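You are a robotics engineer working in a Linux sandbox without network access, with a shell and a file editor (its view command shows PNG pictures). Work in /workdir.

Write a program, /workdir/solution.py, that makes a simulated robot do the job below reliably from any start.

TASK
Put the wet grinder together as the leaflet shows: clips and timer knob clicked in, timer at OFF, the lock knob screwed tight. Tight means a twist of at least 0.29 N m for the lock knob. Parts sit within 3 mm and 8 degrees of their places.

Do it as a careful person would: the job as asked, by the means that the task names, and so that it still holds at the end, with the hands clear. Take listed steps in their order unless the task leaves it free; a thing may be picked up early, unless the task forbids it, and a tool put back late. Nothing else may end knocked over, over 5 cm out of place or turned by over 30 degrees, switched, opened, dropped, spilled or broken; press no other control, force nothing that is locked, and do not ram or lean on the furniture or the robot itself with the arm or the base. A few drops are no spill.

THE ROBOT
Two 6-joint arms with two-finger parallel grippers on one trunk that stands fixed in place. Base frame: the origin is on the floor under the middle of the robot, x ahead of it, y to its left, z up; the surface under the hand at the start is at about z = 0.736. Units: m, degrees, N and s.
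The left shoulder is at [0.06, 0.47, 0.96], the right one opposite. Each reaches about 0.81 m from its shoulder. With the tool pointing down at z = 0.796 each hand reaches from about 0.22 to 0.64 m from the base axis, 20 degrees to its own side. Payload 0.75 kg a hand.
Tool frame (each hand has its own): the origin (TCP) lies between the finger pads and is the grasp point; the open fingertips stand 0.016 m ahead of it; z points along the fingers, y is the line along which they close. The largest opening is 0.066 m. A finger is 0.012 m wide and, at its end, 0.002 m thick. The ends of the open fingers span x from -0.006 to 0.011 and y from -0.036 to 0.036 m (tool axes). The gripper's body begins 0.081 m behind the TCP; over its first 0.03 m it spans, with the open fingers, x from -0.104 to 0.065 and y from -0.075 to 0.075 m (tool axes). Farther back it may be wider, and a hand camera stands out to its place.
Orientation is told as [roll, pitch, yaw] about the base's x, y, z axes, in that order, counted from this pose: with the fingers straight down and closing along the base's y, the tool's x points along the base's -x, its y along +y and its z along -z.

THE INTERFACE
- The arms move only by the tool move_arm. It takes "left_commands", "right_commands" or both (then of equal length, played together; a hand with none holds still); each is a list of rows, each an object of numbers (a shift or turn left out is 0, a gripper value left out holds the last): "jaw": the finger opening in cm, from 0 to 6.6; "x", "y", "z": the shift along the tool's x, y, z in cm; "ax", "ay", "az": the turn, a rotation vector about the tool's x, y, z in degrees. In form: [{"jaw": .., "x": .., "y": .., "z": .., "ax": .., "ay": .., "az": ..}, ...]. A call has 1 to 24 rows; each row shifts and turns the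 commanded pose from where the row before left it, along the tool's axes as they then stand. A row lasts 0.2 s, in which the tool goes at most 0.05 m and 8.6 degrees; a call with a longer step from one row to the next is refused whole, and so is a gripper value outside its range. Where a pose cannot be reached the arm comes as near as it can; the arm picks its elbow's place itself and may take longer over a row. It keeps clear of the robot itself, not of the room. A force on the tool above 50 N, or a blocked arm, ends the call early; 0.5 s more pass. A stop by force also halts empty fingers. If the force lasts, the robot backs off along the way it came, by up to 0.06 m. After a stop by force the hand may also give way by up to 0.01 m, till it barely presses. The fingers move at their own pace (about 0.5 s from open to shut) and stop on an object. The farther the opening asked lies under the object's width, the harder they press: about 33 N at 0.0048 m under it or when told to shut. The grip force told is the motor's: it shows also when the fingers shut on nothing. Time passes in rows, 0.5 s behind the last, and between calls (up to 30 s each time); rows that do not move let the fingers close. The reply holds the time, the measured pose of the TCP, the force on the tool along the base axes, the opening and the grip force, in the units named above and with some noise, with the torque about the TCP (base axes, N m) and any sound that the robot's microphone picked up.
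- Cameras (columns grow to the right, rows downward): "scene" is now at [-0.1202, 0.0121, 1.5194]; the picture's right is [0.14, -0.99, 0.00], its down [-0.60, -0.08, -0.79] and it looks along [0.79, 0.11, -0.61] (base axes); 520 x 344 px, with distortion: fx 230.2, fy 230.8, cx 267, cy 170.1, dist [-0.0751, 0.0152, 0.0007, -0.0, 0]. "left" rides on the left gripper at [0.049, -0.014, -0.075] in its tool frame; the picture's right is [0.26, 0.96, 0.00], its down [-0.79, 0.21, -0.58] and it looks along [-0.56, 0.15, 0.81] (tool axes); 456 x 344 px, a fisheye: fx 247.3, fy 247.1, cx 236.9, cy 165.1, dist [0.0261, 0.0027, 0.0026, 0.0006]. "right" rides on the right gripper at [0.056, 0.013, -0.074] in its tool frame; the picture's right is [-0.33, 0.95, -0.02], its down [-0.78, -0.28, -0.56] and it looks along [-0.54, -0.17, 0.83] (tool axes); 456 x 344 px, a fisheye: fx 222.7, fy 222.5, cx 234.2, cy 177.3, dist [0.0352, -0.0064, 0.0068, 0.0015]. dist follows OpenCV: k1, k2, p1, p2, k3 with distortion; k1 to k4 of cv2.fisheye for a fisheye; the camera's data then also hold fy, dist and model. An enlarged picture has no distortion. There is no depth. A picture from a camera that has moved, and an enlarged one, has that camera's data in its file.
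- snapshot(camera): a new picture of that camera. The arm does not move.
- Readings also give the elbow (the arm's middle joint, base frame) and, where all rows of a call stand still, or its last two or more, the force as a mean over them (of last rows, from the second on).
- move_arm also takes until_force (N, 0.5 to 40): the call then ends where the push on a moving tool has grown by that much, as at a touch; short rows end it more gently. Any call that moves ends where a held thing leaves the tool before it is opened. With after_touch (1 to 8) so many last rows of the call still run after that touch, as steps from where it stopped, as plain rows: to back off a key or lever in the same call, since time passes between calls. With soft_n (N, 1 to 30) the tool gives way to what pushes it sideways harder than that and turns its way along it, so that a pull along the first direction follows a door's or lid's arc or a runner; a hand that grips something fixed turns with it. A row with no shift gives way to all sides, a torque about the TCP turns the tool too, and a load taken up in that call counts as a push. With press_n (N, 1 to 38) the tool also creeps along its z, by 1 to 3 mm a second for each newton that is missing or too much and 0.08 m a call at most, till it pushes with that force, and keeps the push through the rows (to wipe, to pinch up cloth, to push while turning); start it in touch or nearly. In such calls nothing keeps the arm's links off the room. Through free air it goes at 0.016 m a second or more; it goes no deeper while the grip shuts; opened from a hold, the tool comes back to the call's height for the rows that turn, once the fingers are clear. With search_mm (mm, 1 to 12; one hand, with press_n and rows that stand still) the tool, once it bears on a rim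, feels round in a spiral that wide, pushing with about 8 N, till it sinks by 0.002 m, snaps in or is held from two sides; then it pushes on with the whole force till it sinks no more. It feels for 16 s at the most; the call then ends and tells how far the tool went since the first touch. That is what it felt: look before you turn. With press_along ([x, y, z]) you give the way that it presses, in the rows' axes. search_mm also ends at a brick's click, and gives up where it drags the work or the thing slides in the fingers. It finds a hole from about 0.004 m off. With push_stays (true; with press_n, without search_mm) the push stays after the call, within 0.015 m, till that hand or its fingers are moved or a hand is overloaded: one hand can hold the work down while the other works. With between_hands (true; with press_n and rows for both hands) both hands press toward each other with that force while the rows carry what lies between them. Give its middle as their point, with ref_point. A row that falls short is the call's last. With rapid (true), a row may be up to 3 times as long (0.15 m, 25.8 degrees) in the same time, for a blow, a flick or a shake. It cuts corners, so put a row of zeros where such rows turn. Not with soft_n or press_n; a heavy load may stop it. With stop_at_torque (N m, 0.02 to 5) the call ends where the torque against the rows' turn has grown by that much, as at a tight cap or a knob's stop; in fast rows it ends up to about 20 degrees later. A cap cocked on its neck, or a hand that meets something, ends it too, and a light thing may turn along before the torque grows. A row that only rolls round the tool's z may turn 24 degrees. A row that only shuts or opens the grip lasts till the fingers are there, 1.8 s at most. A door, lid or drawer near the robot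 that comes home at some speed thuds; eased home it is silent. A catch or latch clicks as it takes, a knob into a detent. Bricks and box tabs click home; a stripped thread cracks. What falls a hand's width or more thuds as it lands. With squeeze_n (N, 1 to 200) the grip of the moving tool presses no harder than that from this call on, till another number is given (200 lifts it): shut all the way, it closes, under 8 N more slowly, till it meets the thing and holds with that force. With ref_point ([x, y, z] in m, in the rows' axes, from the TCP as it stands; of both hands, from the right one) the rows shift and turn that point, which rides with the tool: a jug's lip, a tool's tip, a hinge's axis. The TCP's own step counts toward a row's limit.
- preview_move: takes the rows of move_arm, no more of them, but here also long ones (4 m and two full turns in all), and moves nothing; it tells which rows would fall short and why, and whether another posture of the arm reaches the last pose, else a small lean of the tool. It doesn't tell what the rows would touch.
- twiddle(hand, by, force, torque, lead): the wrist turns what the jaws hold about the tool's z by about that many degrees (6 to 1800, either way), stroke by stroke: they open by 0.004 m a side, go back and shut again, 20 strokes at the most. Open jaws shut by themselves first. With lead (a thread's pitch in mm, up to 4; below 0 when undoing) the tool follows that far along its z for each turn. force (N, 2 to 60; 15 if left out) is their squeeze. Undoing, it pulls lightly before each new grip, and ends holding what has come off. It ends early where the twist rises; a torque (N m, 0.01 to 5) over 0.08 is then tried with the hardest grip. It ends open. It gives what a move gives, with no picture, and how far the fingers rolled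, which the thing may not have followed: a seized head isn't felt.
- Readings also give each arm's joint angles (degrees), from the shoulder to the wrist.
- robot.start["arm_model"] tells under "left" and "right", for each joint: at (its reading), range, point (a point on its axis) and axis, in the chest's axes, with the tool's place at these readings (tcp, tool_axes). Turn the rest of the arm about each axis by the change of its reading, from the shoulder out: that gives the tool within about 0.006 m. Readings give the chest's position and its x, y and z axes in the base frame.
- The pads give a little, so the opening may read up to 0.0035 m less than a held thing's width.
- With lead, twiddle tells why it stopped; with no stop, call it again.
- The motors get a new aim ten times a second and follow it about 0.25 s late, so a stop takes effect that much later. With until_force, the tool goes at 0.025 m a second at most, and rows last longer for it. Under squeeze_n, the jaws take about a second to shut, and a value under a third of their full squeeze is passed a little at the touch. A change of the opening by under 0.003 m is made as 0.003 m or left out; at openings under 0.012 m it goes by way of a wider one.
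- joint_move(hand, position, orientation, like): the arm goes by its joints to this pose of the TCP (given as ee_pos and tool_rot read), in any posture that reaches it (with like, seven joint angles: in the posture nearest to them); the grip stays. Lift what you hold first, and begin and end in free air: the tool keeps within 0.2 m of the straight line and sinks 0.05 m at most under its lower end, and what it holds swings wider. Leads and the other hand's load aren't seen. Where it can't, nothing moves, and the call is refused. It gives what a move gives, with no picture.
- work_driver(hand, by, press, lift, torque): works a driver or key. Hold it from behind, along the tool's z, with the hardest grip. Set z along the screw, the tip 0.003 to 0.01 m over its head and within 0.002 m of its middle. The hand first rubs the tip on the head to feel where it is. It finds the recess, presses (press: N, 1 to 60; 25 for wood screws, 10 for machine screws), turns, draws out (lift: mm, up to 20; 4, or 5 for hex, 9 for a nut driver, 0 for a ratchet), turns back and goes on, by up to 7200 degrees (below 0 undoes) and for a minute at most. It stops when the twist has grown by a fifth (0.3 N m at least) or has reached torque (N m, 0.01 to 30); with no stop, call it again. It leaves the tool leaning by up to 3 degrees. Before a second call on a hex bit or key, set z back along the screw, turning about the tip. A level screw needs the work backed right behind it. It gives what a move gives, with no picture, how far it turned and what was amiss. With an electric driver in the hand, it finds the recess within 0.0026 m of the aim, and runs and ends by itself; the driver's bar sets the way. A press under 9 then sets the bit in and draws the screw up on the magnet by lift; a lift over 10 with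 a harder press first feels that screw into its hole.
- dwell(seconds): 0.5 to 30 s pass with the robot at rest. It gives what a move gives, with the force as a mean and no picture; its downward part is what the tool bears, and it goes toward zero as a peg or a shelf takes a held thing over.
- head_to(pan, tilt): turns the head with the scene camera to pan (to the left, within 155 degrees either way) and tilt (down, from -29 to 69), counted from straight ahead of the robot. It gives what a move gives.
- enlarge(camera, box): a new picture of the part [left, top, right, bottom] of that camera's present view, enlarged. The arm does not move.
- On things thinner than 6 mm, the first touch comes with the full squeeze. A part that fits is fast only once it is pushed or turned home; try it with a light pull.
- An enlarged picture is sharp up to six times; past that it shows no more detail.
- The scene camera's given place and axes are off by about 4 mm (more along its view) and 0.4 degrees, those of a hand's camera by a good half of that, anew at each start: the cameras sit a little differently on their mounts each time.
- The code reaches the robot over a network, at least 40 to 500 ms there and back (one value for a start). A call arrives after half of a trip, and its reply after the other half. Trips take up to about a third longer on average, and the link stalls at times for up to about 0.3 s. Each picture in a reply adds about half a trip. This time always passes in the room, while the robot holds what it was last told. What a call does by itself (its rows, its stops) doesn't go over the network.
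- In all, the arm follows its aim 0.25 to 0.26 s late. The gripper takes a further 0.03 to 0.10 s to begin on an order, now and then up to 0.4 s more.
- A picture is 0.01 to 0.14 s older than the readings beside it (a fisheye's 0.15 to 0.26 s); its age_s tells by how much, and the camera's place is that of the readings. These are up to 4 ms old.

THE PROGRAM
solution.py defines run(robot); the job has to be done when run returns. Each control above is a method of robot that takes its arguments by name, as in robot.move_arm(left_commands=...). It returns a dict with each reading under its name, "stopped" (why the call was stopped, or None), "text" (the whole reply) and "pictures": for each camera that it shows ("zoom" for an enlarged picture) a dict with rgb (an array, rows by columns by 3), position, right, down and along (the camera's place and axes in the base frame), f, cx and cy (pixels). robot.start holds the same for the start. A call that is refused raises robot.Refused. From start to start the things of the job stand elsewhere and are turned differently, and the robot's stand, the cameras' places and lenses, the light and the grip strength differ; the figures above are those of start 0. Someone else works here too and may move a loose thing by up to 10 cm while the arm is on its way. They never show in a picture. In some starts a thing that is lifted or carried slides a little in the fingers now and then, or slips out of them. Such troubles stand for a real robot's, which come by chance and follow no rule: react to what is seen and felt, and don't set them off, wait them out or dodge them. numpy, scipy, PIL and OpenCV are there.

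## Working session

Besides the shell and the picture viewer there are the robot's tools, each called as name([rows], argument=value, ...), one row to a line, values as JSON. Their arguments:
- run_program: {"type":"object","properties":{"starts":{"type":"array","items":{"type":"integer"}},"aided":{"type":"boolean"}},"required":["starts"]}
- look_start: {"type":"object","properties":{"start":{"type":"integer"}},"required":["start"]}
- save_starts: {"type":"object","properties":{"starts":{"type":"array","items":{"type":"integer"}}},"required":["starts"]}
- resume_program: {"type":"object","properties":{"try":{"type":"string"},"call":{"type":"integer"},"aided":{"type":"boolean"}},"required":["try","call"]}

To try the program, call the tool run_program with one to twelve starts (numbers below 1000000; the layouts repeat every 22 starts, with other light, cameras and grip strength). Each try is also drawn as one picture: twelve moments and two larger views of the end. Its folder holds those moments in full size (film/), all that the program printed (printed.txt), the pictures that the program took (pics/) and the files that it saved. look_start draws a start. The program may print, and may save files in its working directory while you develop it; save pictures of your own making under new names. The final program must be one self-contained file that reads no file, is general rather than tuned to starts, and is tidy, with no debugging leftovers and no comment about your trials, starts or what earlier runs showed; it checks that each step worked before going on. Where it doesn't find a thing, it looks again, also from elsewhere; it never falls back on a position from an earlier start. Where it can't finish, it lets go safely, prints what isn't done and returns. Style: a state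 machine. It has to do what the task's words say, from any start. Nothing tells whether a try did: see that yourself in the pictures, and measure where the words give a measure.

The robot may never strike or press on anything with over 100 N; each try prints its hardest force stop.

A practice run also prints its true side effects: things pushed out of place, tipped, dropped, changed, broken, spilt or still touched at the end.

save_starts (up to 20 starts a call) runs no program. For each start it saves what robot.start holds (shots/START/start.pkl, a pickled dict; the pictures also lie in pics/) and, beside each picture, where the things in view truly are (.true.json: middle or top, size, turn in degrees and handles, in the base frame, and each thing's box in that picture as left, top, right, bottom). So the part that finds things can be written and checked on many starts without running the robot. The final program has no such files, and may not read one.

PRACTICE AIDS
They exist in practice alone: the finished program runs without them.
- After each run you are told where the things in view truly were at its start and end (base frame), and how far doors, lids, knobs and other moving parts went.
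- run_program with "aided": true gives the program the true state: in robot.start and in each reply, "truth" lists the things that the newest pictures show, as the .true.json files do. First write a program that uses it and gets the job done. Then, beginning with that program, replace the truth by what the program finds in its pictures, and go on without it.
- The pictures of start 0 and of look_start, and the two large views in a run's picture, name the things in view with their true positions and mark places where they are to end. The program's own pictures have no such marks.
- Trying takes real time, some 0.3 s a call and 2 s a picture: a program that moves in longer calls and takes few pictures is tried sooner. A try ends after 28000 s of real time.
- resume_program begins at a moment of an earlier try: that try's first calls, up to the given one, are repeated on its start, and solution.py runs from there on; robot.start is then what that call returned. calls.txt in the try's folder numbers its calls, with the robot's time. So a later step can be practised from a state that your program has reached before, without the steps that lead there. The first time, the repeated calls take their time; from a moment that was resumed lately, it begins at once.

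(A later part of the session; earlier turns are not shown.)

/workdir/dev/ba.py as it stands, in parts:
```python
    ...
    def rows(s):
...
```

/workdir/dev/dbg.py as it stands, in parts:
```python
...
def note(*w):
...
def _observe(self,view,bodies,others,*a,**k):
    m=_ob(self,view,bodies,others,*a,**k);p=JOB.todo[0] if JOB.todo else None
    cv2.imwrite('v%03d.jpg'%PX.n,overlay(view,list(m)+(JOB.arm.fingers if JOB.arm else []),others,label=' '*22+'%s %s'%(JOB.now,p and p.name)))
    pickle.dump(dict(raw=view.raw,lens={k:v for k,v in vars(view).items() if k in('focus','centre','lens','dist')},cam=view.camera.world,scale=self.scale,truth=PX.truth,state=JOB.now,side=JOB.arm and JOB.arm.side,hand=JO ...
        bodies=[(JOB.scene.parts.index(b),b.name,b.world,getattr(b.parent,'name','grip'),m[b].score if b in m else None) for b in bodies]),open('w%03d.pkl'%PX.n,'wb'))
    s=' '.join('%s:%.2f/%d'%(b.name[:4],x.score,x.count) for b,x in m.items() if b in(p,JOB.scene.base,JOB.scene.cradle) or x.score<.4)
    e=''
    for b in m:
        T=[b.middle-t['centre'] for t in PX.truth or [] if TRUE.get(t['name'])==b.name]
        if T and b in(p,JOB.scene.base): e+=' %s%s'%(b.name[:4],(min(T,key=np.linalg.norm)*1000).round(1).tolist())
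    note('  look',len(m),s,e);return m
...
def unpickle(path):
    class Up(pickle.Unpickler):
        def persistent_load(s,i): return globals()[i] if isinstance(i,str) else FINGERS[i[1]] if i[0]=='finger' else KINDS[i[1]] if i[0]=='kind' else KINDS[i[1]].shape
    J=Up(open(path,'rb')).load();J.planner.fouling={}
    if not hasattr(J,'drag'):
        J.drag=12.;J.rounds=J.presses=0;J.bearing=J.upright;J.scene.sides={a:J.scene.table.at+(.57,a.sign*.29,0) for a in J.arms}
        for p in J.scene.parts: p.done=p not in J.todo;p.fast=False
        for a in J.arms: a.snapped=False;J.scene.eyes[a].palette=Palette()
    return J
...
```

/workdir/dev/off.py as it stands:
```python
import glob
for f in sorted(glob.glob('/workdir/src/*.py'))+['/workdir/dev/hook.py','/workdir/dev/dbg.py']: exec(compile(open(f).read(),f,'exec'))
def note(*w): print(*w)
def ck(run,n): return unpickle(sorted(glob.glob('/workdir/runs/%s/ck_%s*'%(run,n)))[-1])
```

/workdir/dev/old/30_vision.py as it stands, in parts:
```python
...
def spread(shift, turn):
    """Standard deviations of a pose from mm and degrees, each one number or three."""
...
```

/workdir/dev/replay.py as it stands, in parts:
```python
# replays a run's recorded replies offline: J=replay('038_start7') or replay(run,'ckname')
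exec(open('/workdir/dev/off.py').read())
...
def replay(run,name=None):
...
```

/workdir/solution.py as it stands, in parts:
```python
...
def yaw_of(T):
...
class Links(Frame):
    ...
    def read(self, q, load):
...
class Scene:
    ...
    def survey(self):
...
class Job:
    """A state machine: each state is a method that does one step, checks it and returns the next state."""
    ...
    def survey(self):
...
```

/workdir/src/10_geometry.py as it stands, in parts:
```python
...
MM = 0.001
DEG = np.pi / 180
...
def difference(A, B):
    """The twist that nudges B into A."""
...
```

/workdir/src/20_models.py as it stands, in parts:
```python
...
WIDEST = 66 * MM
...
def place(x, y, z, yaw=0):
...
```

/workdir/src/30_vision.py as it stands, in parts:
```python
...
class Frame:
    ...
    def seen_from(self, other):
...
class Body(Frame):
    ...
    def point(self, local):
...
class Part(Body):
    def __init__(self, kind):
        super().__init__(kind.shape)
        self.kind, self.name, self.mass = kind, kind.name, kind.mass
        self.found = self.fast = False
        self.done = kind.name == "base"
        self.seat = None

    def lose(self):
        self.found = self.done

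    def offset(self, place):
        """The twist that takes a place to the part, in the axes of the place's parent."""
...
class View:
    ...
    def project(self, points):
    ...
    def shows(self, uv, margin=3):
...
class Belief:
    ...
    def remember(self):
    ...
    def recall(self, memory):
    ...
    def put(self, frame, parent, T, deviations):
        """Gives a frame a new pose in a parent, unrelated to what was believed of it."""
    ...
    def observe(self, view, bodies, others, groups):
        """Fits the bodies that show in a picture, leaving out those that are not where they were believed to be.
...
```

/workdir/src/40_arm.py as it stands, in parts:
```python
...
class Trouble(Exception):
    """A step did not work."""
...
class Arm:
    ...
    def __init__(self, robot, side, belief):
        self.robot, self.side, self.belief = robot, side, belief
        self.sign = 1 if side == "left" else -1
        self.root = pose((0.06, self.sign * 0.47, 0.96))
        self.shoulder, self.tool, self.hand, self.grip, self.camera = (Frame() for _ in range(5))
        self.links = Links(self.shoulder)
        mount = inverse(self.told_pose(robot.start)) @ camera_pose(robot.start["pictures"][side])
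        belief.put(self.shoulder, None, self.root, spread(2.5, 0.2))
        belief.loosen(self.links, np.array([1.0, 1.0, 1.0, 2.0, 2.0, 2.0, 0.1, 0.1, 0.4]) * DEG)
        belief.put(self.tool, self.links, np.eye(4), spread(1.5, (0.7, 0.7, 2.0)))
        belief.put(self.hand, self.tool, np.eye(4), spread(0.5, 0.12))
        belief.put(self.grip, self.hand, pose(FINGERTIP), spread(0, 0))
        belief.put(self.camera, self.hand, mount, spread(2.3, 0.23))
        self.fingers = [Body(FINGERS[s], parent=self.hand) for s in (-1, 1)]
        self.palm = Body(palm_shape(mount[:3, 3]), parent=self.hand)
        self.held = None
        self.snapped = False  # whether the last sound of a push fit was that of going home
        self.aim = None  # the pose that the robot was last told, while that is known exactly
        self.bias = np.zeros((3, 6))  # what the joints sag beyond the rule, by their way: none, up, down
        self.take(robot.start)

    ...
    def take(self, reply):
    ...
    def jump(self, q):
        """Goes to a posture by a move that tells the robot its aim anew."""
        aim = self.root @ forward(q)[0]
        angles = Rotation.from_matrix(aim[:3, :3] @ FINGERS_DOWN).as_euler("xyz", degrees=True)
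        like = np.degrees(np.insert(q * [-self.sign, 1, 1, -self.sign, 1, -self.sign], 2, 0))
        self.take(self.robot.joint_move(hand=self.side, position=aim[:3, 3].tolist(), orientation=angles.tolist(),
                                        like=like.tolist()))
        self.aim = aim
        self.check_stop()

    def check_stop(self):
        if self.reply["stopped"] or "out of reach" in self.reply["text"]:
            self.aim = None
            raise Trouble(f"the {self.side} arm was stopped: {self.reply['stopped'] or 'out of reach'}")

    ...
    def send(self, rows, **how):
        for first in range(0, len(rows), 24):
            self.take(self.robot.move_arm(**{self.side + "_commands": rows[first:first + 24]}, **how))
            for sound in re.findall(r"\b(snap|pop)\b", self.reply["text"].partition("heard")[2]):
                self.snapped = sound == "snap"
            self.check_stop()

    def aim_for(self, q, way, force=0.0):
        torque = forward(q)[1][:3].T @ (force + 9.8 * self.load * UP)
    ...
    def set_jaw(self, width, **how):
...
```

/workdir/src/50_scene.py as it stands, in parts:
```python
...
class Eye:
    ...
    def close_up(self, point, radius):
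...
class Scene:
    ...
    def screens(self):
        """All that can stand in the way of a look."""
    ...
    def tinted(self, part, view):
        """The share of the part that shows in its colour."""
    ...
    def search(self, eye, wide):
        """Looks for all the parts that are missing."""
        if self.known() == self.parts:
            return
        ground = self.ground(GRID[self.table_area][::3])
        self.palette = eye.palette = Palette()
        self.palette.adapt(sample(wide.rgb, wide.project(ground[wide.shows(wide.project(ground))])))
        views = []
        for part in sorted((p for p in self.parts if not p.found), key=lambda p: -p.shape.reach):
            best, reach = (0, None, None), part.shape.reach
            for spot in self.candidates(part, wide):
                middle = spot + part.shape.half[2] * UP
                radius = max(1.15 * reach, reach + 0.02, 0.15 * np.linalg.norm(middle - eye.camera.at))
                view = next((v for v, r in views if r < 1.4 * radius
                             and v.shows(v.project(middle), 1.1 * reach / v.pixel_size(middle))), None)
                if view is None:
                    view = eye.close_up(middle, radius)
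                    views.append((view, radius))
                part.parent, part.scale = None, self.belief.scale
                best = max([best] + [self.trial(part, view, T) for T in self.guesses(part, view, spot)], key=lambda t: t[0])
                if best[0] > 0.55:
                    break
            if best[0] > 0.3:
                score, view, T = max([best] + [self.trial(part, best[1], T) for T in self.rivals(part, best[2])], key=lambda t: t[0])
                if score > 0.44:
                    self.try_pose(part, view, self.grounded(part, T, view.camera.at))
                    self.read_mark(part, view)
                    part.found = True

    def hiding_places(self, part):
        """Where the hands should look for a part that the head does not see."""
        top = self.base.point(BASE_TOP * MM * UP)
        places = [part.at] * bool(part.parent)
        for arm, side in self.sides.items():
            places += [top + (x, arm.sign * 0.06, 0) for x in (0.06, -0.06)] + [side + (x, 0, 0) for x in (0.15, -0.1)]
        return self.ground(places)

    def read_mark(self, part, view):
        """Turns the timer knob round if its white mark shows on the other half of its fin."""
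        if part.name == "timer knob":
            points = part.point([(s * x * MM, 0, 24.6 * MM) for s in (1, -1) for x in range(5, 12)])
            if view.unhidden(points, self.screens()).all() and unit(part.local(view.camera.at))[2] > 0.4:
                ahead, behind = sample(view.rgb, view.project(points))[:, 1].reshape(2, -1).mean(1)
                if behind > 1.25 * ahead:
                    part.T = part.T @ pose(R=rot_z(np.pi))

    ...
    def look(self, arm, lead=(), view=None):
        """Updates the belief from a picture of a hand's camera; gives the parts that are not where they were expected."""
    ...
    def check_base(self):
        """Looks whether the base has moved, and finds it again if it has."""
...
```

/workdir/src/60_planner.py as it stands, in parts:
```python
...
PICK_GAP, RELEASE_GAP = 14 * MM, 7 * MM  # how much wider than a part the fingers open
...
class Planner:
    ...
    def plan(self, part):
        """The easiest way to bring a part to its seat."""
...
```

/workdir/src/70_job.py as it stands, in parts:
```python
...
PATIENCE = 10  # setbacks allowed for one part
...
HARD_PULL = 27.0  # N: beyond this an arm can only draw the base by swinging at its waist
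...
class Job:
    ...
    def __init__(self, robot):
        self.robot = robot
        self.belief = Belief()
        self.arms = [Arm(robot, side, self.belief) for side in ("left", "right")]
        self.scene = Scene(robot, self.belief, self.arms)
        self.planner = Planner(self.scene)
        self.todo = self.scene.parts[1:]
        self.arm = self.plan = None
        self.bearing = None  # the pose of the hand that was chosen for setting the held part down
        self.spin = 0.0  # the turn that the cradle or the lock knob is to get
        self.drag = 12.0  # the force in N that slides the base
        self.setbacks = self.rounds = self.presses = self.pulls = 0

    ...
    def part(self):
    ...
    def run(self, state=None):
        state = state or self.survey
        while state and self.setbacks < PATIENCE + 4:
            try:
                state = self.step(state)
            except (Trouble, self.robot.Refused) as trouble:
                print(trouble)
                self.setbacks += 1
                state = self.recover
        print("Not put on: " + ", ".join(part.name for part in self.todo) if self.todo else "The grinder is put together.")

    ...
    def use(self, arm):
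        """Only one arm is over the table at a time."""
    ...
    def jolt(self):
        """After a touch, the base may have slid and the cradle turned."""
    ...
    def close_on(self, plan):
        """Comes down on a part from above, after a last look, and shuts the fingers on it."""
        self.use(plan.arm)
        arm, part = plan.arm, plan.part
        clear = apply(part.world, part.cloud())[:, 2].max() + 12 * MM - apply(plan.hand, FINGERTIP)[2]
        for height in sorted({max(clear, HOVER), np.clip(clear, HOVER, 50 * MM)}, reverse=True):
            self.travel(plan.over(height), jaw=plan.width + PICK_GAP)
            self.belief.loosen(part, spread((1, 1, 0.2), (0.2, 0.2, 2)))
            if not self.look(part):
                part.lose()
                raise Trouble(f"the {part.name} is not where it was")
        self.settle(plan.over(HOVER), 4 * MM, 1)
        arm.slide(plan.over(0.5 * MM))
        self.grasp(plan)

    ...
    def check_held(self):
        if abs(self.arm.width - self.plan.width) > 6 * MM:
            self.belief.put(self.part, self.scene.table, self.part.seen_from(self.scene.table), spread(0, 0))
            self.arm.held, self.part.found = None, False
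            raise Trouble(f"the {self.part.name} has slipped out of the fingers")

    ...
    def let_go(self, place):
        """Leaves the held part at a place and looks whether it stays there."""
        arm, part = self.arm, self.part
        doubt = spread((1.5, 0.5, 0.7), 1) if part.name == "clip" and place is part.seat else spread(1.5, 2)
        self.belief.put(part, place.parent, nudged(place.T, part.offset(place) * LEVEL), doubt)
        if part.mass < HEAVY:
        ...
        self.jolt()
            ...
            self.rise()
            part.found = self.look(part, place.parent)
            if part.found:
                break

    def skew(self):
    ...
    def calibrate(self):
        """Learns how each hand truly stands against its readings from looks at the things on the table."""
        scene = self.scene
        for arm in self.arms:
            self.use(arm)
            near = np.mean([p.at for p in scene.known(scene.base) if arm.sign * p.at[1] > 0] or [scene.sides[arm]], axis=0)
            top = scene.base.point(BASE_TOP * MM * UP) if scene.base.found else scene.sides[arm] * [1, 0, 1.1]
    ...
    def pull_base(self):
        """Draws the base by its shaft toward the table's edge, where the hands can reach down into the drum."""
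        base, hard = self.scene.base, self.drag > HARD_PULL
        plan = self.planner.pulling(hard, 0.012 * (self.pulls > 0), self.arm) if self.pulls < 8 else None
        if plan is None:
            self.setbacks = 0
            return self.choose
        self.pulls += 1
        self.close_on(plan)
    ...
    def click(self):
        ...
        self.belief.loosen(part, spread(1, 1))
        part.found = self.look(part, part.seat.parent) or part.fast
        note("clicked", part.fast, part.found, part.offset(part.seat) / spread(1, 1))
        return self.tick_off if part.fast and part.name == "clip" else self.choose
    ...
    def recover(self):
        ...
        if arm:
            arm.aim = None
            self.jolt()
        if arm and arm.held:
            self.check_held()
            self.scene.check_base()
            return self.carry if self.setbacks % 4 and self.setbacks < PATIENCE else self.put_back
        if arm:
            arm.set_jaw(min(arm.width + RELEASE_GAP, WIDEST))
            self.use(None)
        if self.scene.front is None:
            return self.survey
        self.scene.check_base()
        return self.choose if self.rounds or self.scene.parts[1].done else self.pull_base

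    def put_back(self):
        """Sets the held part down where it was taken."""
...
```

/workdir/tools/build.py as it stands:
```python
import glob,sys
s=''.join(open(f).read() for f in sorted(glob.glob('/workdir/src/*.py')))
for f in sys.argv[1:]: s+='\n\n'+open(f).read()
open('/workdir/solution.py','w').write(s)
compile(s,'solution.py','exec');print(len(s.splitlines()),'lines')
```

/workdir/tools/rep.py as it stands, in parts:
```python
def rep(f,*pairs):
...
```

```bash
cd /workdir && PYTHONPATH=tools python - <<'EOF'
from rep import *
rep('src/30_vision.py','''        self.seat = None

    def lose(self):
        self.found = self.done
''','''        self.seat = None
        self.last_seen = []

    def lose(self):
        self.found, self.last_seen = self.done, [self.at]
''')
rep('src/50_scene.py','''        places = [part.at] * bool(part.parent)
''','''        places = list(part.last_seen)
''',
'''                    part.found = True
''','''                    part.found = True
            if part.seat and not part.found:
                part.found = self.in_seat(part, eye)

    def in_seat(self, part, eye):
        """Whether a missing part shows in its seat."""
        memory = self.belief.remember()
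        self.belief.put(part, part.seat.parent, part.seat.T, spread((2, 2, 3), 3))
        if eye.lens.shows(eye.lens.project(part.middle)):
            view = eye.close_up(part.middle, part.shape.reach + 0.04)
            match = self.belief.observe(view, [part], self.screens(), []).get(part)
            if match and match.score > 0.4 and self.tinted(part, view) > 0.4:
                return True
        self.belief.recall(memory)
        return False
''',
'''            points = part.point([(s * x * MM, 0, 24.6 * MM) for s in (1, -1) for x in range(5, 12)])
''','''            points = part.point(np.array([(s * x, y, 24.6) for s in (1, -1) for y in (-1.5, 0, 1.5) for x in range(5, 12)]) * MM)
''','''[:, 1].reshape(2, -1).mean(1)
                if behind > 1.25 * ahead:''','''[:, 1].reshape(2, 3, -1).mean(2).max(1)
                if behind > 1.3 * ahead:''')
rep('src/70_job.py',
'''            self.belief.put(self.part, self.scene.table, self.part.seen_from(self.scene.table), spread(0, 0))
            self.arm.held, self.part.found = None, False
''','''            self.arm.held = None
            self.part.lose()
''',
'''            part.found = self.look(part, place.parent)
            if part.found:
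                break
''','''            if self.look(part, place.parent):
                return
        part.lose()
''',
'''        part.found = self.look(part, part.seat.parent) or part.fast
''','''        if not (self.look(part, part.seat.parent) or part.fast):
            part.lose()
''',
'''                raise Trouble(f"the {part.name} is not where it was")
''','''                raise Trouble(f"the {part.name} is not where it was")
            if np.linalg.norm(difference(part.world @ plan.grip, plan.hand)[3:]) > 25 * DEG:
                raise Trouble(f"the {part.name} is turned another way")
''',
'''        self.arm = self.plan = None
''','''        self.stage = self.survey  # the state from which the work is taken up again after a setback
        self.arm = self.plan = None
''',
'''        scene = self.scene
        for arm in self.arms:
            self.use(arm)
''','''        scene, self.stage = self.scene, self.calibrate
        for arm in self.arms:
            self.use(arm)
''',
'''        base, hard = self.scene.base, self.drag > HARD_PULL
''','''        base, hard, self.stage = self.scene.base, self.drag > HARD_PULL, self.pull_base
''',
'''            self.setbacks = 0
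            return self.choose
''','''            self.setbacks, self.stage = 0, self.choose
            return self.choose
''',
'''        if arm:
            arm.aim = None
            self.jolt()
        if arm and arm.held:
            self.check_held()
            self.scene.check_base()
            return self.carry if self.setbacks % 4 and self.setbacks < PATIENCE else self.put_back
        if arm:
            arm.set_jaw(min(arm.width + RELEASE_GAP, WIDEST))
            self.use(None)
        if self.scene.front is None:
            return self.survey
        self.scene.check_base()
        return self.choose if self.rounds or self.scene.parts[1].done else self.pull_base
''','''        if arm and arm.held:
            self.check_held()
            self.scene.check_base()
            self.jolt()
            return self.carry if self.setbacks % 5 and self.setbacks < PATIENCE else self.put_back
        if arm:
            arm.set_jaw(min(arm.width + RELEASE_GAP, WIDEST))
            self.use(None)
        if self.scene.base.found:
            self.scene.check_base()
        return self.stage
''',
'''                print(trouble)
''','''                print(trouble)
''')
rep('src/40_arm.py','''        for first in range(0, len(rows), 24):
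            self.take(self.robot.move_arm(**{self.side + "_commands": rows[first:first + 24]}, **how))
''','''        aim, self.aim = self.aim, None
        for first in range(0, len(rows), 24):
            self.take(self.robot.move_arm(**{self.side + "_commands": rows[first:first + 24]}, **how))
''','''                self.snapped = sound == "snap"
            self.check_stop()
''','''                self.snapped = sound == "snap"
            self.check_stop()
        self.aim = aim
''','''        self.aim = aim
        self.check_stop()
''','''        self.check_stop()
        self.aim = aim
''','''        like = np.degrees(''','''        self.aim, like = None, np.degrees(''','''            self.aim = None
            raise Trouble(f"the {self.side} arm was stopped''','''            raise Trouble(f"the {self.side} arm was stopped''')
rep('dev/dbg.py','J.drag=12.;','J.stage=J.choose;J.drag=12.;')
rep('dev/dbg.py',"pickle.dump(dict(raw=view.raw,","pickle.dump(dict(")
EOF
df -h /workdir | tail -1; du -sh runs runs/037_start9 runs/038_start1; ls -la runs/037_start9/ck_200_choose_clip.pkl; free -m | head -2
```

```text
/dev/vda        252G  2.4G   79G   3% /
1006M	runs
-rw-r--r-- 1 agent agent 451286 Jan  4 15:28 runs/037_start9/ck_200_choose_clip.pkl
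               total        used        free      shared  buff/cache   available
Mem:            3984         336        3633          13         237        3648
```

```bash
cd /workdir && cat > dev/skip.py <<'EOF'
PATIENCE=4
_fin=Job.finish
def finish(self):
    if self.todo and self.part.name not in('coupling','drum','cradle') and not (self.arm and self.arm.held):
        note('SKIP',self.part.name);print('SKIP',self.part.name);self.todo.pop(0);self.setbacks=self.rounds=self.presses=0;return self.choose
    _fin(self)
Job.finish=finish
EOF
python tools/build.py dev/hook.py dev/dbg.py dev/skip.py && python -m pyflakes solution.py 2>&1 | head; cat > /tmp/t.py <<'EOF'
exec(open('/workdir/dev/replay.py').read())
J=replay('038_start7')
try: J.survey()
except Exception as e: traceback.print_exc()
print([(p.name,p.found,round(yaw_of(p.world)/DEG)) for p in J.scene.parts])
EOF
python /tmp/t.py 2>&1 | tail -5
```

```text
2393 lines
python3.13: No module named pyflakes
[('base', True, 176), ('coupling', True, 0), ('drum', True, 0), ('collar', True, 0), ('cradle', False, -4), ('stone', True, 81), ('stone', False, 178), ('clip', True, -129), ('clip', True, 35), ('wiper', True, -97), ('wiper', True, 139), ('sleeve', False, -1), ('washer', True, 0), ('lock knob', True, 0), ('cover', True, 0), ('timer knob', True, 74)]
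```

run_program(starts=[0,1,2,3,4,5,6,7,8,9,10,11], aided=true)

```text
start 0: the program ran to its end; ended at 224 s after 138 calls; force stops 3, the hardest at 50 N; side effects: wg drum is still touched; picture: runs/040_start0/film.png
truly, at the start (base frame, m): grinder motor base middle [0.596, 0.03, 0.845], turned -89.0 degrees; drive coupling middle [0.418, -0.153, 0.751], turned 49.0 degrees; grinder drum middle [0.5, 0.331, 0.791], turned 11.0 degrees; seal collar middle [0.384, -0.247, 0.75], turned -4.0 degrees; roller cradle middle [0.687, -0.236, 0.778], turned 76.0 degrees; roller stone middle [0.562, -0.151, 0.773], turned 152.0 degrees; batter wiper middle [0.704, -0.355, 0.767], turned 80.0 degrees; roller stone middle [0.557, -0.284, 0.773], turned 85.0 degrees; batter wiper middle [0.514, -0.353, 0.767], turned 113.0 degrees; thrust washer middle [0.4, -0.288, 0.75], turned -83.0 degrees; drum cover middle [0.767, 0.286, 0.759], turned -15.0 degrees; axle clip middle [0.439, -0.21, 0.75], turned 93.0 degrees; axle clip middle [0.478, -0.256, 0.75], turned -153.0 degrees; lock knob middle [0.419, -0.365, 0.76], turned -104.0 degrees; timer knob middle [0.45, -0.307, 0.758], turned 152.0 degrees; parts board middle [0.558, -0.279, 0.743], turned -93.0 degrees
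truly, at the end (base frame, m): grinder motor base middle [0.429, 0.027, 0.845], turned -90.0 degrees; drive coupling middle [0.45, 0.027, 0.824], turned -7.0 degrees; grinder drum middle [0.505, 0.33, 0.792], turned 13.0 degrees; seal collar middle [0.384, -0.247, 0.75], turned -4.0 degrees; roller cradle middle [0.687, -0.236, 0.778], turned 76.0 degrees; roller stone middle [0.562, -0.151, 0.773], turned 152.0 degrees; batter wiper middle [0.704, -0.355, 0.767], turned 80.0 degrees; roller stone middle [0.557, -0.284, 0.773], turned 85.0 degrees; batter wiper middle [0.514, -0.353, 0.767], turned 113.0 degrees; thrust washer middle [0.4, -0.288, 0.75], turned -83.0 degrees; drum cover middle [0.767, 0.286, 0.759], turned -15.0 degrees; axle clip middle [0.439, -0.21, 0.75], turned 92.0 degrees; axle clip middle [0.478, -0.256, 0.75], turned -152.0 degrees; lock knob middle [0.419, -0.365, 0.76], turned -104.0 degrees; timer knob middle [0.45, -0.307, 0.758], turned 152.0 degrees; parts board middle [0.608, 0.317, 0.741], turned -94.0 degrees
the left arm was stopped: stopped in row 10 (left hand): the arm was blocked; the commanded pose is now the measured one
the left arm was stopped: stopped in row 10 (left hand): the arm was blocked; the commanded pose is now the measured one
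the left arm was stopped: stopped in row 9 (left hand): the arm was blocked; the commanded pose is now the measured one
the left arm was stopped: stopped in row 9 (left hand): the arm was blocked; the commanded pose is now the measured one
the left arm was stopped: stopped in row 10 (left hand): the arm was blocked; the commanded pose is now the measured one
the left arm was stopped: stopped in row 9 (left hand): the force on the tool passed its limit at 50 N (the readings are from after the stop); the commanded pose is now the measured one
the left arm was stopped: stopped in row 8 (left hand): the force on the tool passed its limit at 50 N (the readings are from after the stop); the commanded pose is now the measured one
the left arm was stopped: stopped in row 9 (left hand): the force on the tool passed its limit at 50 N (the readings are from after the stop); the commanded pose is now the measured one
Not put on: drum, collar, cradle, stone, stone, clip, clip, wiper, wiper, sleeve, washer, lock knob, cover, timer knob
left: ['drum']

start 1: the program ran to its end; ended at 377 s after 328 calls; force stops 1, the hardest at 50 N; side effects: none; picture: runs/040_start1/film.png
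truly, at the start (base frame, m): grinder motor base middle [0.552, 0.001, 0.847], turned 101.0 degrees; drive coupling middle [0.389, -0.302, 0.754], turned -85.0 degrees; grinder drum middle [0.405, 0.322, 0.793], turned 167.0 degrees; seal collar middle [0.489, -0.312, 0.753], turned 4.0 degrees; roller cradle middle [0.688, -0.251, 0.78], turned -126.0 degrees; roller stone middle [0.552, -0.254, 0.776], turned -76.0 degrees; batter wiper middle [0.709, -0.368, 0.769], turned 136.0 degrees; roller stone middle [0.573, -0.351, 0.775], turned 104.0 degrees; batter wiper middle [0.587, -0.411, 0.769], turned 87.0 degrees; thrust washer middle [0.439, -0.411, 0.752], turned 4.0 degrees; drum cover middle [0.682, 0.271, 0.761], turned 150.0 degrees; axle clip middle [0.443, -0.353, 0.753], turned -46.0 degrees; axle clip middle [0.545, -0.443, 0.753], turned 51.0 degrees; lock knob middle [0.438, -0.49, 0.762], turned 125.0 degrees; timer knob middle [0.508, -0.374, 0.76], turned 121.0 degrees; parts board middle [0.572, -0.347, 0.745], turned -76.0 degrees
truly, at the end (base frame, m): grinder motor base middle [0.546, -0.001, 0.847], turned 101.0 degrees; drive coupling middle [0.525, -0.005, 0.826], turned 26.0 degrees; grinder drum middle [0.405, 0.322, 0.793], turned 167.0 degrees; seal collar middle [0.489, -0.312, 0.753], turned 4.0 degrees; roller cradle middle [0.688, -0.251, 0.78], turned -126.0 degrees; roller stone middle [0.552, -0.254, 0.776], turned -76.0 degrees; batter wiper middle [0.709, -0.368, 0.769], turned 136.0 degrees; roller stone middle [0.573, -0.351, 0.775], turned 104.0 degrees; batter wiper middle [0.587, -0.411, 0.769], turned 87.0 degrees; thrust washer middle [0.439, -0.411, 0.752], turned 4.0 degrees; drum cover middle [0.682, 0.271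, 0.761], turned 150.0 degrees; axle clip middle [0.443, -0.353, 0.753], turned -46.0 degrees; axle clip middle [0.545, -0.443, 0.753], turned 53.0 degrees; lock knob middle [0.438, -0.49, 0.762], turned 125.0 degrees; timer knob middle [0.508, -0.374, 0.76], turned 121.0 degrees
no hold brings the drum to its place
no hold brings the drum to its place
no hold brings the drum to its place
no hold brings the drum to its place
no hold brings the drum to its place
Not put on: drum, collar, cradle, stone, stone, clip, clip, wiper, wiper, sleeve, washer, lock knob, cover, timer knob
left: ['drum']

start 2: the program ran to its end; ended at 179 s after 105 calls; force stops 0; side effects: none; picture: runs/040_start2/film.png
truly, at the start (base frame, m): grinder motor base middle [0.48, 0.014, 0.843], turned -76.0 degrees; drive coupling middle [0.381, -0.2, 0.754], turned 27.0 degrees; grinder drum middle [0.37, 0.306, 0.792], turned -174.0 degrees; seal collar middle [0.484, -0.307, 0.753], turned 82.0 degrees; roller cradle middle [0.668, -0.265, 0.779], turned 63.0 degrees; roller stone middle [0.556, -0.18, 0.775], turned 118.0 degrees; batter wiper middle [0.662, -0.382, 0.768], turned -79.0 degrees; roller stone middle [0.556, -0.313, 0.775], turned -90.0 degrees; batter wiper middle [0.536, -0.388, 0.768], turned 55.0 degrees; pressure sleeve middle [0.497, 0.421, 0.758], turned -69.0 degrees; thrust washer middle [0.409, -0.269, 0.752], turned 30.0 degrees; drum cover middle [0.641, 0.303, 0.761], turned -139.0 degrees; axle clip middle [0.449, -0.212, 0.759], turned 47.0 degrees; axle clip middle [0.505, -0.254, 0.753], turned 51.0 degrees; lock knob middle [0.424, -0.411, 0.761], turned -63.0 degrees; timer knob middle [0.459, -0.361, 0.76], turned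 51.0 degrees
truly, at the end (base frame, m): grinder motor base middle [0.407, 0.001, 0.843], turned -75.0 degrees; drive coupling middle [0.384, -0.152, 0.752], turned 45.0 degrees; grinder drum middle [0.37, 0.306, 0.792], turned -174.0 degrees; seal collar middle [0.485, -0.305, 0.753], turned 81.0 degrees; roller cradle middle [0.669, -0.264, 0.779], turned 63.0 degrees; roller stone middle [0.552, -0.179, 0.774], turned 116.0 degrees; batter wiper middle [0.662, -0.381, 0.768], turned -79.0 degrees; roller stone middle [0.556, -0.311, 0.775], turned -90.0 degrees; batter wiper middle [0.536, -0.386, 0.768], turned 54.0 degrees; pressure sleeve middle [0.497, 0.421, 0.758], turned -69.0 degrees; thrust washer middle [0.41, -0.266, 0.752], turned 29.0 degrees; drum cover middle [0.641, 0.303, 0.761], turned -139.0 degrees; axle clip middle [0.458, -0.201, 0.753], turned 46.0 degrees; axle clip middle [0.505, -0.252, 0.753], turned 51.0 degrees; lock knob middle [0.424, -0.408, 0.761], turned -64.0 degrees; timer knob middle [0.459, -0.359, 0.76], turned 51.0 degrees
the right arm was stopped: stopped in row 1 (right hand): the held thing left the tool; the commanded pose is now the measured one
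the coupling has slipped out of the fingers
the coupling does not go into its place
the coupling cannot be set down as it lies in the hand
the fingers did not get hold of the coupling
Not put on: coupling, drum, collar, cradle, stone, stone, clip, clip, wiper, wiper, sleeve, washer, lock knob, cover, timer knob
left: ['coupling']

start 3: the program ran to its end; ended at 1403 s after 775 calls; force stops 2, the hardest at 56 N; side effects: none; picture: runs/040_start3/film.png
truly, at the start (base frame, m): grinder motor base middle [0.494, 0.064, 0.842], turned -95.0 degrees; drive coupling middle [0.353, -0.15, 0.751], turned -120.0 degrees; grinder drum middle [0.415, 0.338, 0.788], turned 175.0 degrees; seal collar middle [0.431, -0.219, 0.75], turned 115.0 degrees; roller cradle middle [0.615, -0.176, 0.777], turned -112.0 degrees; roller stone middle [0.502, -0.141, 0.773], turned 90.0 degrees; batter wiper middle [0.636, -0.309, 0.766], turned -58.0 degrees; roller stone middle [0.506, -0.248, 0.773], turned 94.0 degrees; batter wiper middle [0.534, -0.322, 0.766], turned 124.0 degrees; pressure sleeve middle [0.606, 0.347, 0.754], turned -131.0 degrees; thrust washer middle [0.348, -0.293, 0.75], turned -64.0 degrees; drum cover middle [0.731, 0.309, 0.757], turned -74.0 degrees; axle clip middle [0.415, -0.151, 0.757], turned 103.0 degrees; axle clip middle [0.354, -0.235, 0.75], turned -158.0 degrees; lock knob middle [0.372, -0.386, 0.759], turned 3.0 degrees; timer knob middle [0.415, -0.281, 0.757], turned -51.0 degrees
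truly, at the end (base frame, m): grinder motor base middle [0.476, 0.054, 0.842], turned -98.0 degrees; grinder drum middle [0.497, 0.051, 0.871], turned 103.0 degrees; roller cradle middle [0.497, 0.051, 0.879], turned -97.0 degrees; roller stone middle [0.502, -0.141, 0.773], turned 90.0 degrees; batter wiper middle [0.639, -0.312, 0.766], turned -60.0 degrees; roller stone middle [0.506, -0.248, 0.773], turned 94.0 degrees; batter wiper middle [0.437, 0.059, 0.876], turned 83.0 degrees; pressure sleeve middle [0.497, 0.051, 0.919], turned -156.0 degrees; thrust washer middle [0.497, 0.051, 0.933], turned 54.0 degrees; drum cover middle [0.498, 0.051, 0.92], turned -99.0 degrees; axle clip middle [0.416, -0.151, 0.757], turned 103.0 degrees; axle clip middle [0.352, -0.013, 0.821], turned -1.0 degrees; lock knob middle [0.373, -0.384, 0.759], turned 6.0 degrees; timer knob middle [0.371, 0.005, 0.83], turned -98.0 degrees
the collar does not go into its place
the right arm was stopped: stopped in row 5 (right hand): the force on the tool passed its limit at 50 N (the readings are from after the stop); the commanded pose is now the measured one
the right arm does not reach that far
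the collar cannot be set down as it lies in the hand
no hold brings the stone to its place
no hold brings the stone to its place
no hold brings the stone to its place
no hold brings the stone to its place
no hold brings the stone to its place
SKIP stone
no hold brings the stone to its place
no hold brings the stone to its place
no hold brings the stone to its place
no hold brings the stone to its place
no hold brings the stone to its place
SKIP stone
no hold brings the clip to its place
no hold brings the clip to its place
no hold brings the clip to its place
no hold brings the clip to its place
no hold brings the clip to its place
SKIP clip
the clip is not where it was
the clip is not where it was
the clip is not where it was
the clip is not where it was
the clip is not where it was
SKIP clip
the wiper does not go into its place
the wiper does not go into its place
the wiper does not go into its place
the wiper does not go into its place
the wiper does not go into its place
SKIP wiper
the sleeve is not where it was
the right arm does not reach that far
the right arm does not reach that far
the right arm does not reach that far
the right arm does not reach that far
the right arm does not reach that far
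SKIP lock knob
the cover does not go into its place
the timer knob does not go into its place
the timer knob does not go into its place
the timer knob does not go into its place
The grinder is put together.
left: []

start 4: the program ran to its end; ended at 875 s after 485 calls; force stops 0; side effects: none; picture: runs/040_start4/film.png
truly, at the start (base frame, m): grinder motor base middle [0.493, 0.037, 0.844], turned -83.0 degrees; drive coupling middle [0.333, -0.192, 0.75], turned 93.0 degrees; grinder drum middle [0.396, 0.334, 0.788], turned 142.0 degrees; seal collar middle [0.449, -0.215, 0.75], turned 175.0 degrees; roller cradle middle [0.636, -0.195, 0.777], turned -54.0 degrees; roller stone middle [0.51, -0.176, 0.773], turned -80.0 degrees; batter wiper middle [0.627, -0.323, 0.766], turned 101.0 degrees; roller stone middle [0.525, -0.279, 0.772], turned 100.0 degrees; batter wiper middle [0.544, -0.372, 0.766], turned 122.0 degrees; thrust washer middle [0.378, -0.326, 0.749], turned -137.0 degrees; drum cover middle [0.696, 0.332, 0.756], turned 132.0 degrees; axle clip middle [0.425, -0.17, 0.756], turned -25.0 degrees; axle clip middle [0.356, -0.256, 0.75], turned -77.0 degrees; lock knob middle [0.405, -0.382, 0.759], turned -122.0 degrees; timer knob middle [0.442, -0.337, 0.757], turned 168.0 degrees; parts board middle [0.525, -0.274, 0.741], turned -80.0 degrees
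truly, at the end (base frame, m): grinder motor base middle [0.412, 0.017, 0.844], turned -82.0 degrees; grinder drum middle [0.434, 0.02, 0.874], turned 130.0 degrees; roller cradle middle [0.434, 0.02, 0.882], turned -80.0 degrees; roller stone middle [0.425, 0.068, 0.87], turned 100.0 degrees; batter wiper middle [0.372, 0.009, 0.879], turned 100.0 degrees; roller stone middle [0.442, -0.028, 0.87], turned 99.0 degrees; batter wiper middle [0.496, 0.031, 0.879], turned -81.0 degrees; pressure sleeve middle [0.433, 0.02, 0.924], turned 157.0 degrees; thrust washer middle [0.434, 0.02, 0.938], turned -170.0 degrees; drum cover middle [0.433, 0.02, 0.924], turned 94.0 degrees; axle clip middle [0.425, -0.168, 0.756], turned -25.0 degrees; axle clip middle [0.34, -0.094, 0.822], turned 2.0 degrees; lock knob middle [0.488, -0.4, 0.759], turned -122.0 degrees; timer knob middle [0.321, -0.061, 0.831], turned -81.0 degrees; parts board middle [0.513, 0.323, 0.739], turned -89.0 degrees
the stone does not go into its place
the clip is not where it was
the clip does not lie well in the fingers
the clip does not lie well in the fingers
the clip does not lie well in the fingers
the right arm does not reach that far
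SKIP clip
no hold brings the clip to its place
no hold brings the clip to its place
no hold brings the clip to its place
no hold brings the clip to its place
no hold brings the clip to its place
SKIP clip
the right arm does not reach that far
the right arm does not reach that far
the right arm does not reach that far
the right arm does not reach that far
the right arm does not reach that far
SKIP lock knob
The grinder is put together.
left: []

start 5: the program ran to its end; ended at 196 s after 118 calls; force stops 0; side effects: the hand isn't clear of wg base; picture: runs/040_start5/film.png
truly, at the start (base frame, m): grinder motor base middle [0.476, 0.059, 0.849], turned -82.0 degrees; drive coupling middle [0.325, -0.155, 0.761], turned 99.0 degrees; grinder drum middle [0.365, 0.288, 0.797], turned 142.0 degrees; seal collar middle [0.382, -0.225, 0.76], turned 6.0 degrees; roller cradle middle [0.589, -0.176, 0.786], turned 85.0 degrees; roller stone middle [0.485, -0.153, 0.782], turned 97.0 degrees; batter wiper middle [0.631, -0.323, 0.776], turned -105.0 degrees; roller stone middle [0.501, -0.276, 0.782], turned 109.0 degrees; batter wiper middle [0.477, -0.361, 0.776], turned 105.0 degrees; thrust washer middle [0.352, -0.321, 0.759], turned 130.0 degrees; drum cover middle [0.645, 0.331, 0.767], turned 97.0 degrees; axle clip middle [0.419, -0.195, 0.76], turned 138.0 degrees; axle clip middle [0.383, -0.145, 0.76], turned 11.0 degrees; lock knob middle [0.375, -0.377, 0.769], turned -115.0 degrees; timer knob middle [0.407, -0.316, 0.767], turned 57.0 degrees; parts board middle [0.497, -0.252, 0.752], turned -83.0 degrees
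truly, at the end (base frame, m): grinder motor base middle [0.476, 0.059, 0.849], turned -82.0 degrees; drive coupling middle [0.325, -0.155, 0.761], turned 99.0 degrees; grinder drum middle [0.365, 0.288, 0.797], turned 142.0 degrees; seal collar middle [0.382, -0.225, 0.76], turned 6.0 degrees; roller cradle middle [0.589, -0.176, 0.786], turned 85.0 degrees; roller stone middle [0.485, -0.153, 0.782], turned 97.0 degrees; batter wiper middle [0.631, -0.323, 0.776], turned -105.0 degrees; roller stone middle [0.501, -0.276, 0.782], turned 109.0 degrees; batter wiper middle [0.477, -0.361, 0.776], turned 105.0 degrees; pressure sleeve middle [0.478, 0.403, 0.764], turned 66.0 degrees; thrust washer middle [0.352, -0.321, 0.759], turned 130.0 degrees; drum cover middle [0.645, 0.331, 0.767], turned 97.0 degrees; axle clip middle [0.419, -0.195, 0.76], turned 138.0 degrees; axle clip middle [0.383, -0.145, 0.76], turned 11.0 degrees; lock knob middle [0.375, -0.377, 0.769], turned -115.0 degrees; timer knob middle [0.407, -0.316, 0.767], turned 57.0 degrees
the fingers did not get hold of the base
the fingers did not get hold of the base
the fingers did not get hold of the base
the fingers did not get hold of the base
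the fingers did not get hold of the base
the fingers did not get hold of the base
the fingers did not get hold of the base
the fingers did not get hold of the base
Not put on: coupling, drum, collar, cradle, stone, stone, clip, clip, wiper, wiper, sleeve, washer, lock knob, cover, timer knob
left: ['coupling']

start 6: the program ran to its end; ended at 320 s after 167 calls; force stops 8, the hardest at 50 N; side effects: wg stone1 is still touched; picture: runs/040_start6/film.png
truly, at the start (base frame, m): grinder motor base middle [0.469, 0.034, 0.851], turned -97.0 degrees; drive coupling middle [0.359, -0.156, 0.76], turned -79.0 degrees; grinder drum middle [0.37, 0.333, 0.797], turned -3.0 degrees; seal collar middle [0.354, -0.204, 0.759], turned -84.0 degrees; roller cradle middle [0.626, -0.222, 0.786], turned 87.0 degrees; roller stone middle [0.517, -0.18, 0.781], turned 85.0 degrees; batter wiper middle [0.591, -0.354, 0.775], turned -31.0 degrees; roller stone middle [0.512, -0.263, 0.782], turned 73.0 degrees; batter wiper middle [0.514, -0.352, 0.775], turned -151.0 degrees; pressure sleeve middle [0.52, 0.407, 0.763], turned -145.0 degrees; thrust washer middle [0.353, -0.278, 0.759], turned -29.0 degrees; drum cover middle [0.617, 0.299, 0.765], turned 138.0 degrees; axle clip middle [0.437, -0.161, 0.759], turned -45.0 degrees; axle clip middle [0.442, -0.289, 0.759], turned -41.0 degrees; lock knob middle [0.344, -0.393, 0.768], turned -172.0 degrees; timer knob middle [0.414, -0.326, 0.766], turned -5.0 degrees
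truly, at the end (base frame, m): grinder motor base middle [0.398, 0.021, 0.851], turned -100.0 degrees; grinder drum middle [0.418, 0.018, 0.88], turned -13.0 degrees; roller cradle middle [0.418, 0.018, 0.888], turned 81.0 degrees; roller stone middle [0.516, -0.18, 0.781], turned 85.0 degrees; batter wiper middle [0.591, -0.354, 0.775], turned -31.0 degrees; roller stone middle [0.429, -0.046, 0.954], turned 80.0 degrees; batter wiper middle [0.514, -0.352, 0.775], turned -151.0 degrees; pressure sleeve middle [0.52, 0.407, 0.763], turned -145.0 degrees; thrust washer middle [0.352, -0.278, 0.759], turned -29.0 degrees; drum cover middle [0.617, 0.298, 0.765], turned 138.0 degrees; axle clip middle [0.436, -0.161, 0.759], turned -45.0 degrees; axle clip middle [0.442, -0.289, 0.759], turned -40.0 degrees; lock knob middle [0.344, -0.393, 0.768], turned -172.0 degrees; timer knob middle [0.414, -0.326, 0.766], turned -5.0 degrees; parts board middle [0.509, -0.277, 0.751], turned -95.0 degrees; parts board middle [0.51, 0.322, 0.748], turned -90.0 degrees
the right arm was stopped: stopped in row 4 (right hand): the force on the tool passed its limit at 50 N (the readings are from after the stop); the commanded pose is now the measured one
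the right arm was stopped: stopped in row 2 (right hand): the force on the tool passed its limit at 50 N (the readings are from after the stop); the commanded pose is now the measured one
the right arm was stopped: stopped in row 3 (right hand): the force on the tool passed its limit at 50 N (the readings are from after the stop); the commanded pose is now the measured one
the right arm was stopped: stopped in row 2 (right hand): the force on the tool passed its limit at 50 N (the readings are from after the stop); the commanded pose is now the measured one
the right arm was stopped: stopped in row 6 (right hand): the force on the tool passed its limit at 50 N (the readings are from after the stop); the commanded pose is now the measured one
the right arm was stopped: stopped in row 3 (right hand): the force on the tool passed its limit at 50 N (the readings are from after the stop); the commanded pose is now the measured one
the right arm was stopped: stopped in row 3 (right hand): the force on the tool passed its limit at 50 N (the readings are from after the stop); the commanded pose is now the measured one
the right arm was stopped: stopped in row 4 (right hand): the force on the tool passed its limit at 50 N (the readings are from after the stop); the commanded pose is now the measured one
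Not put on: stone, stone, clip, clip, wiper, wiper, sleeve, washer, lock knob, cover, timer knob
left: ['stone']

start 7: the program ran to its end; ended at 212 s after 130 calls; force stops 7, the hardest at 50 N; side effects: wg drum is still touched; picture: runs/040_start7/film.png
truly, at the start (base frame, m): grinder motor base middle [0.574, 0.039, 0.842], turned 86.0 degrees; drive coupling middle [0.418, -0.191, 0.752], turned 61.0 degrees; grinder drum middle [0.397, 0.275, 0.79], turned 10.0 degrees; seal collar middle [0.416, -0.269, 0.751], turned 128.0 degrees; roller cradle middle [0.681, -0.268, 0.777], turned -81.0 degrees; roller stone middle [0.569, -0.224, 0.774], turned 89.0 degrees; batter wiper middle [0.676, -0.412, 0.767], turned 173.0 degrees; roller stone middle [0.555, -0.31, 0.773], turned 82.0 degrees; batter wiper middle [0.481, -0.332, 0.767], turned 49.0 degrees; pressure sleeve middle [0.529, 0.416, 0.756], turned -174.0 degrees; thrust washer middle [0.389, -0.3, 0.751], turned -71.0 degrees; drum cover middle [0.629, 0.339, 0.759], turned -143.0 degrees; axle clip middle [0.485, -0.211, 0.758], turned 34.0 degrees; axle clip middle [0.454, -0.224, 0.751], turned 52.0 degrees; lock knob middle [0.401, -0.381, 0.76], turned 76.0 degrees; timer knob middle [0.447, -0.352, 0.758], turned -13.0 degrees
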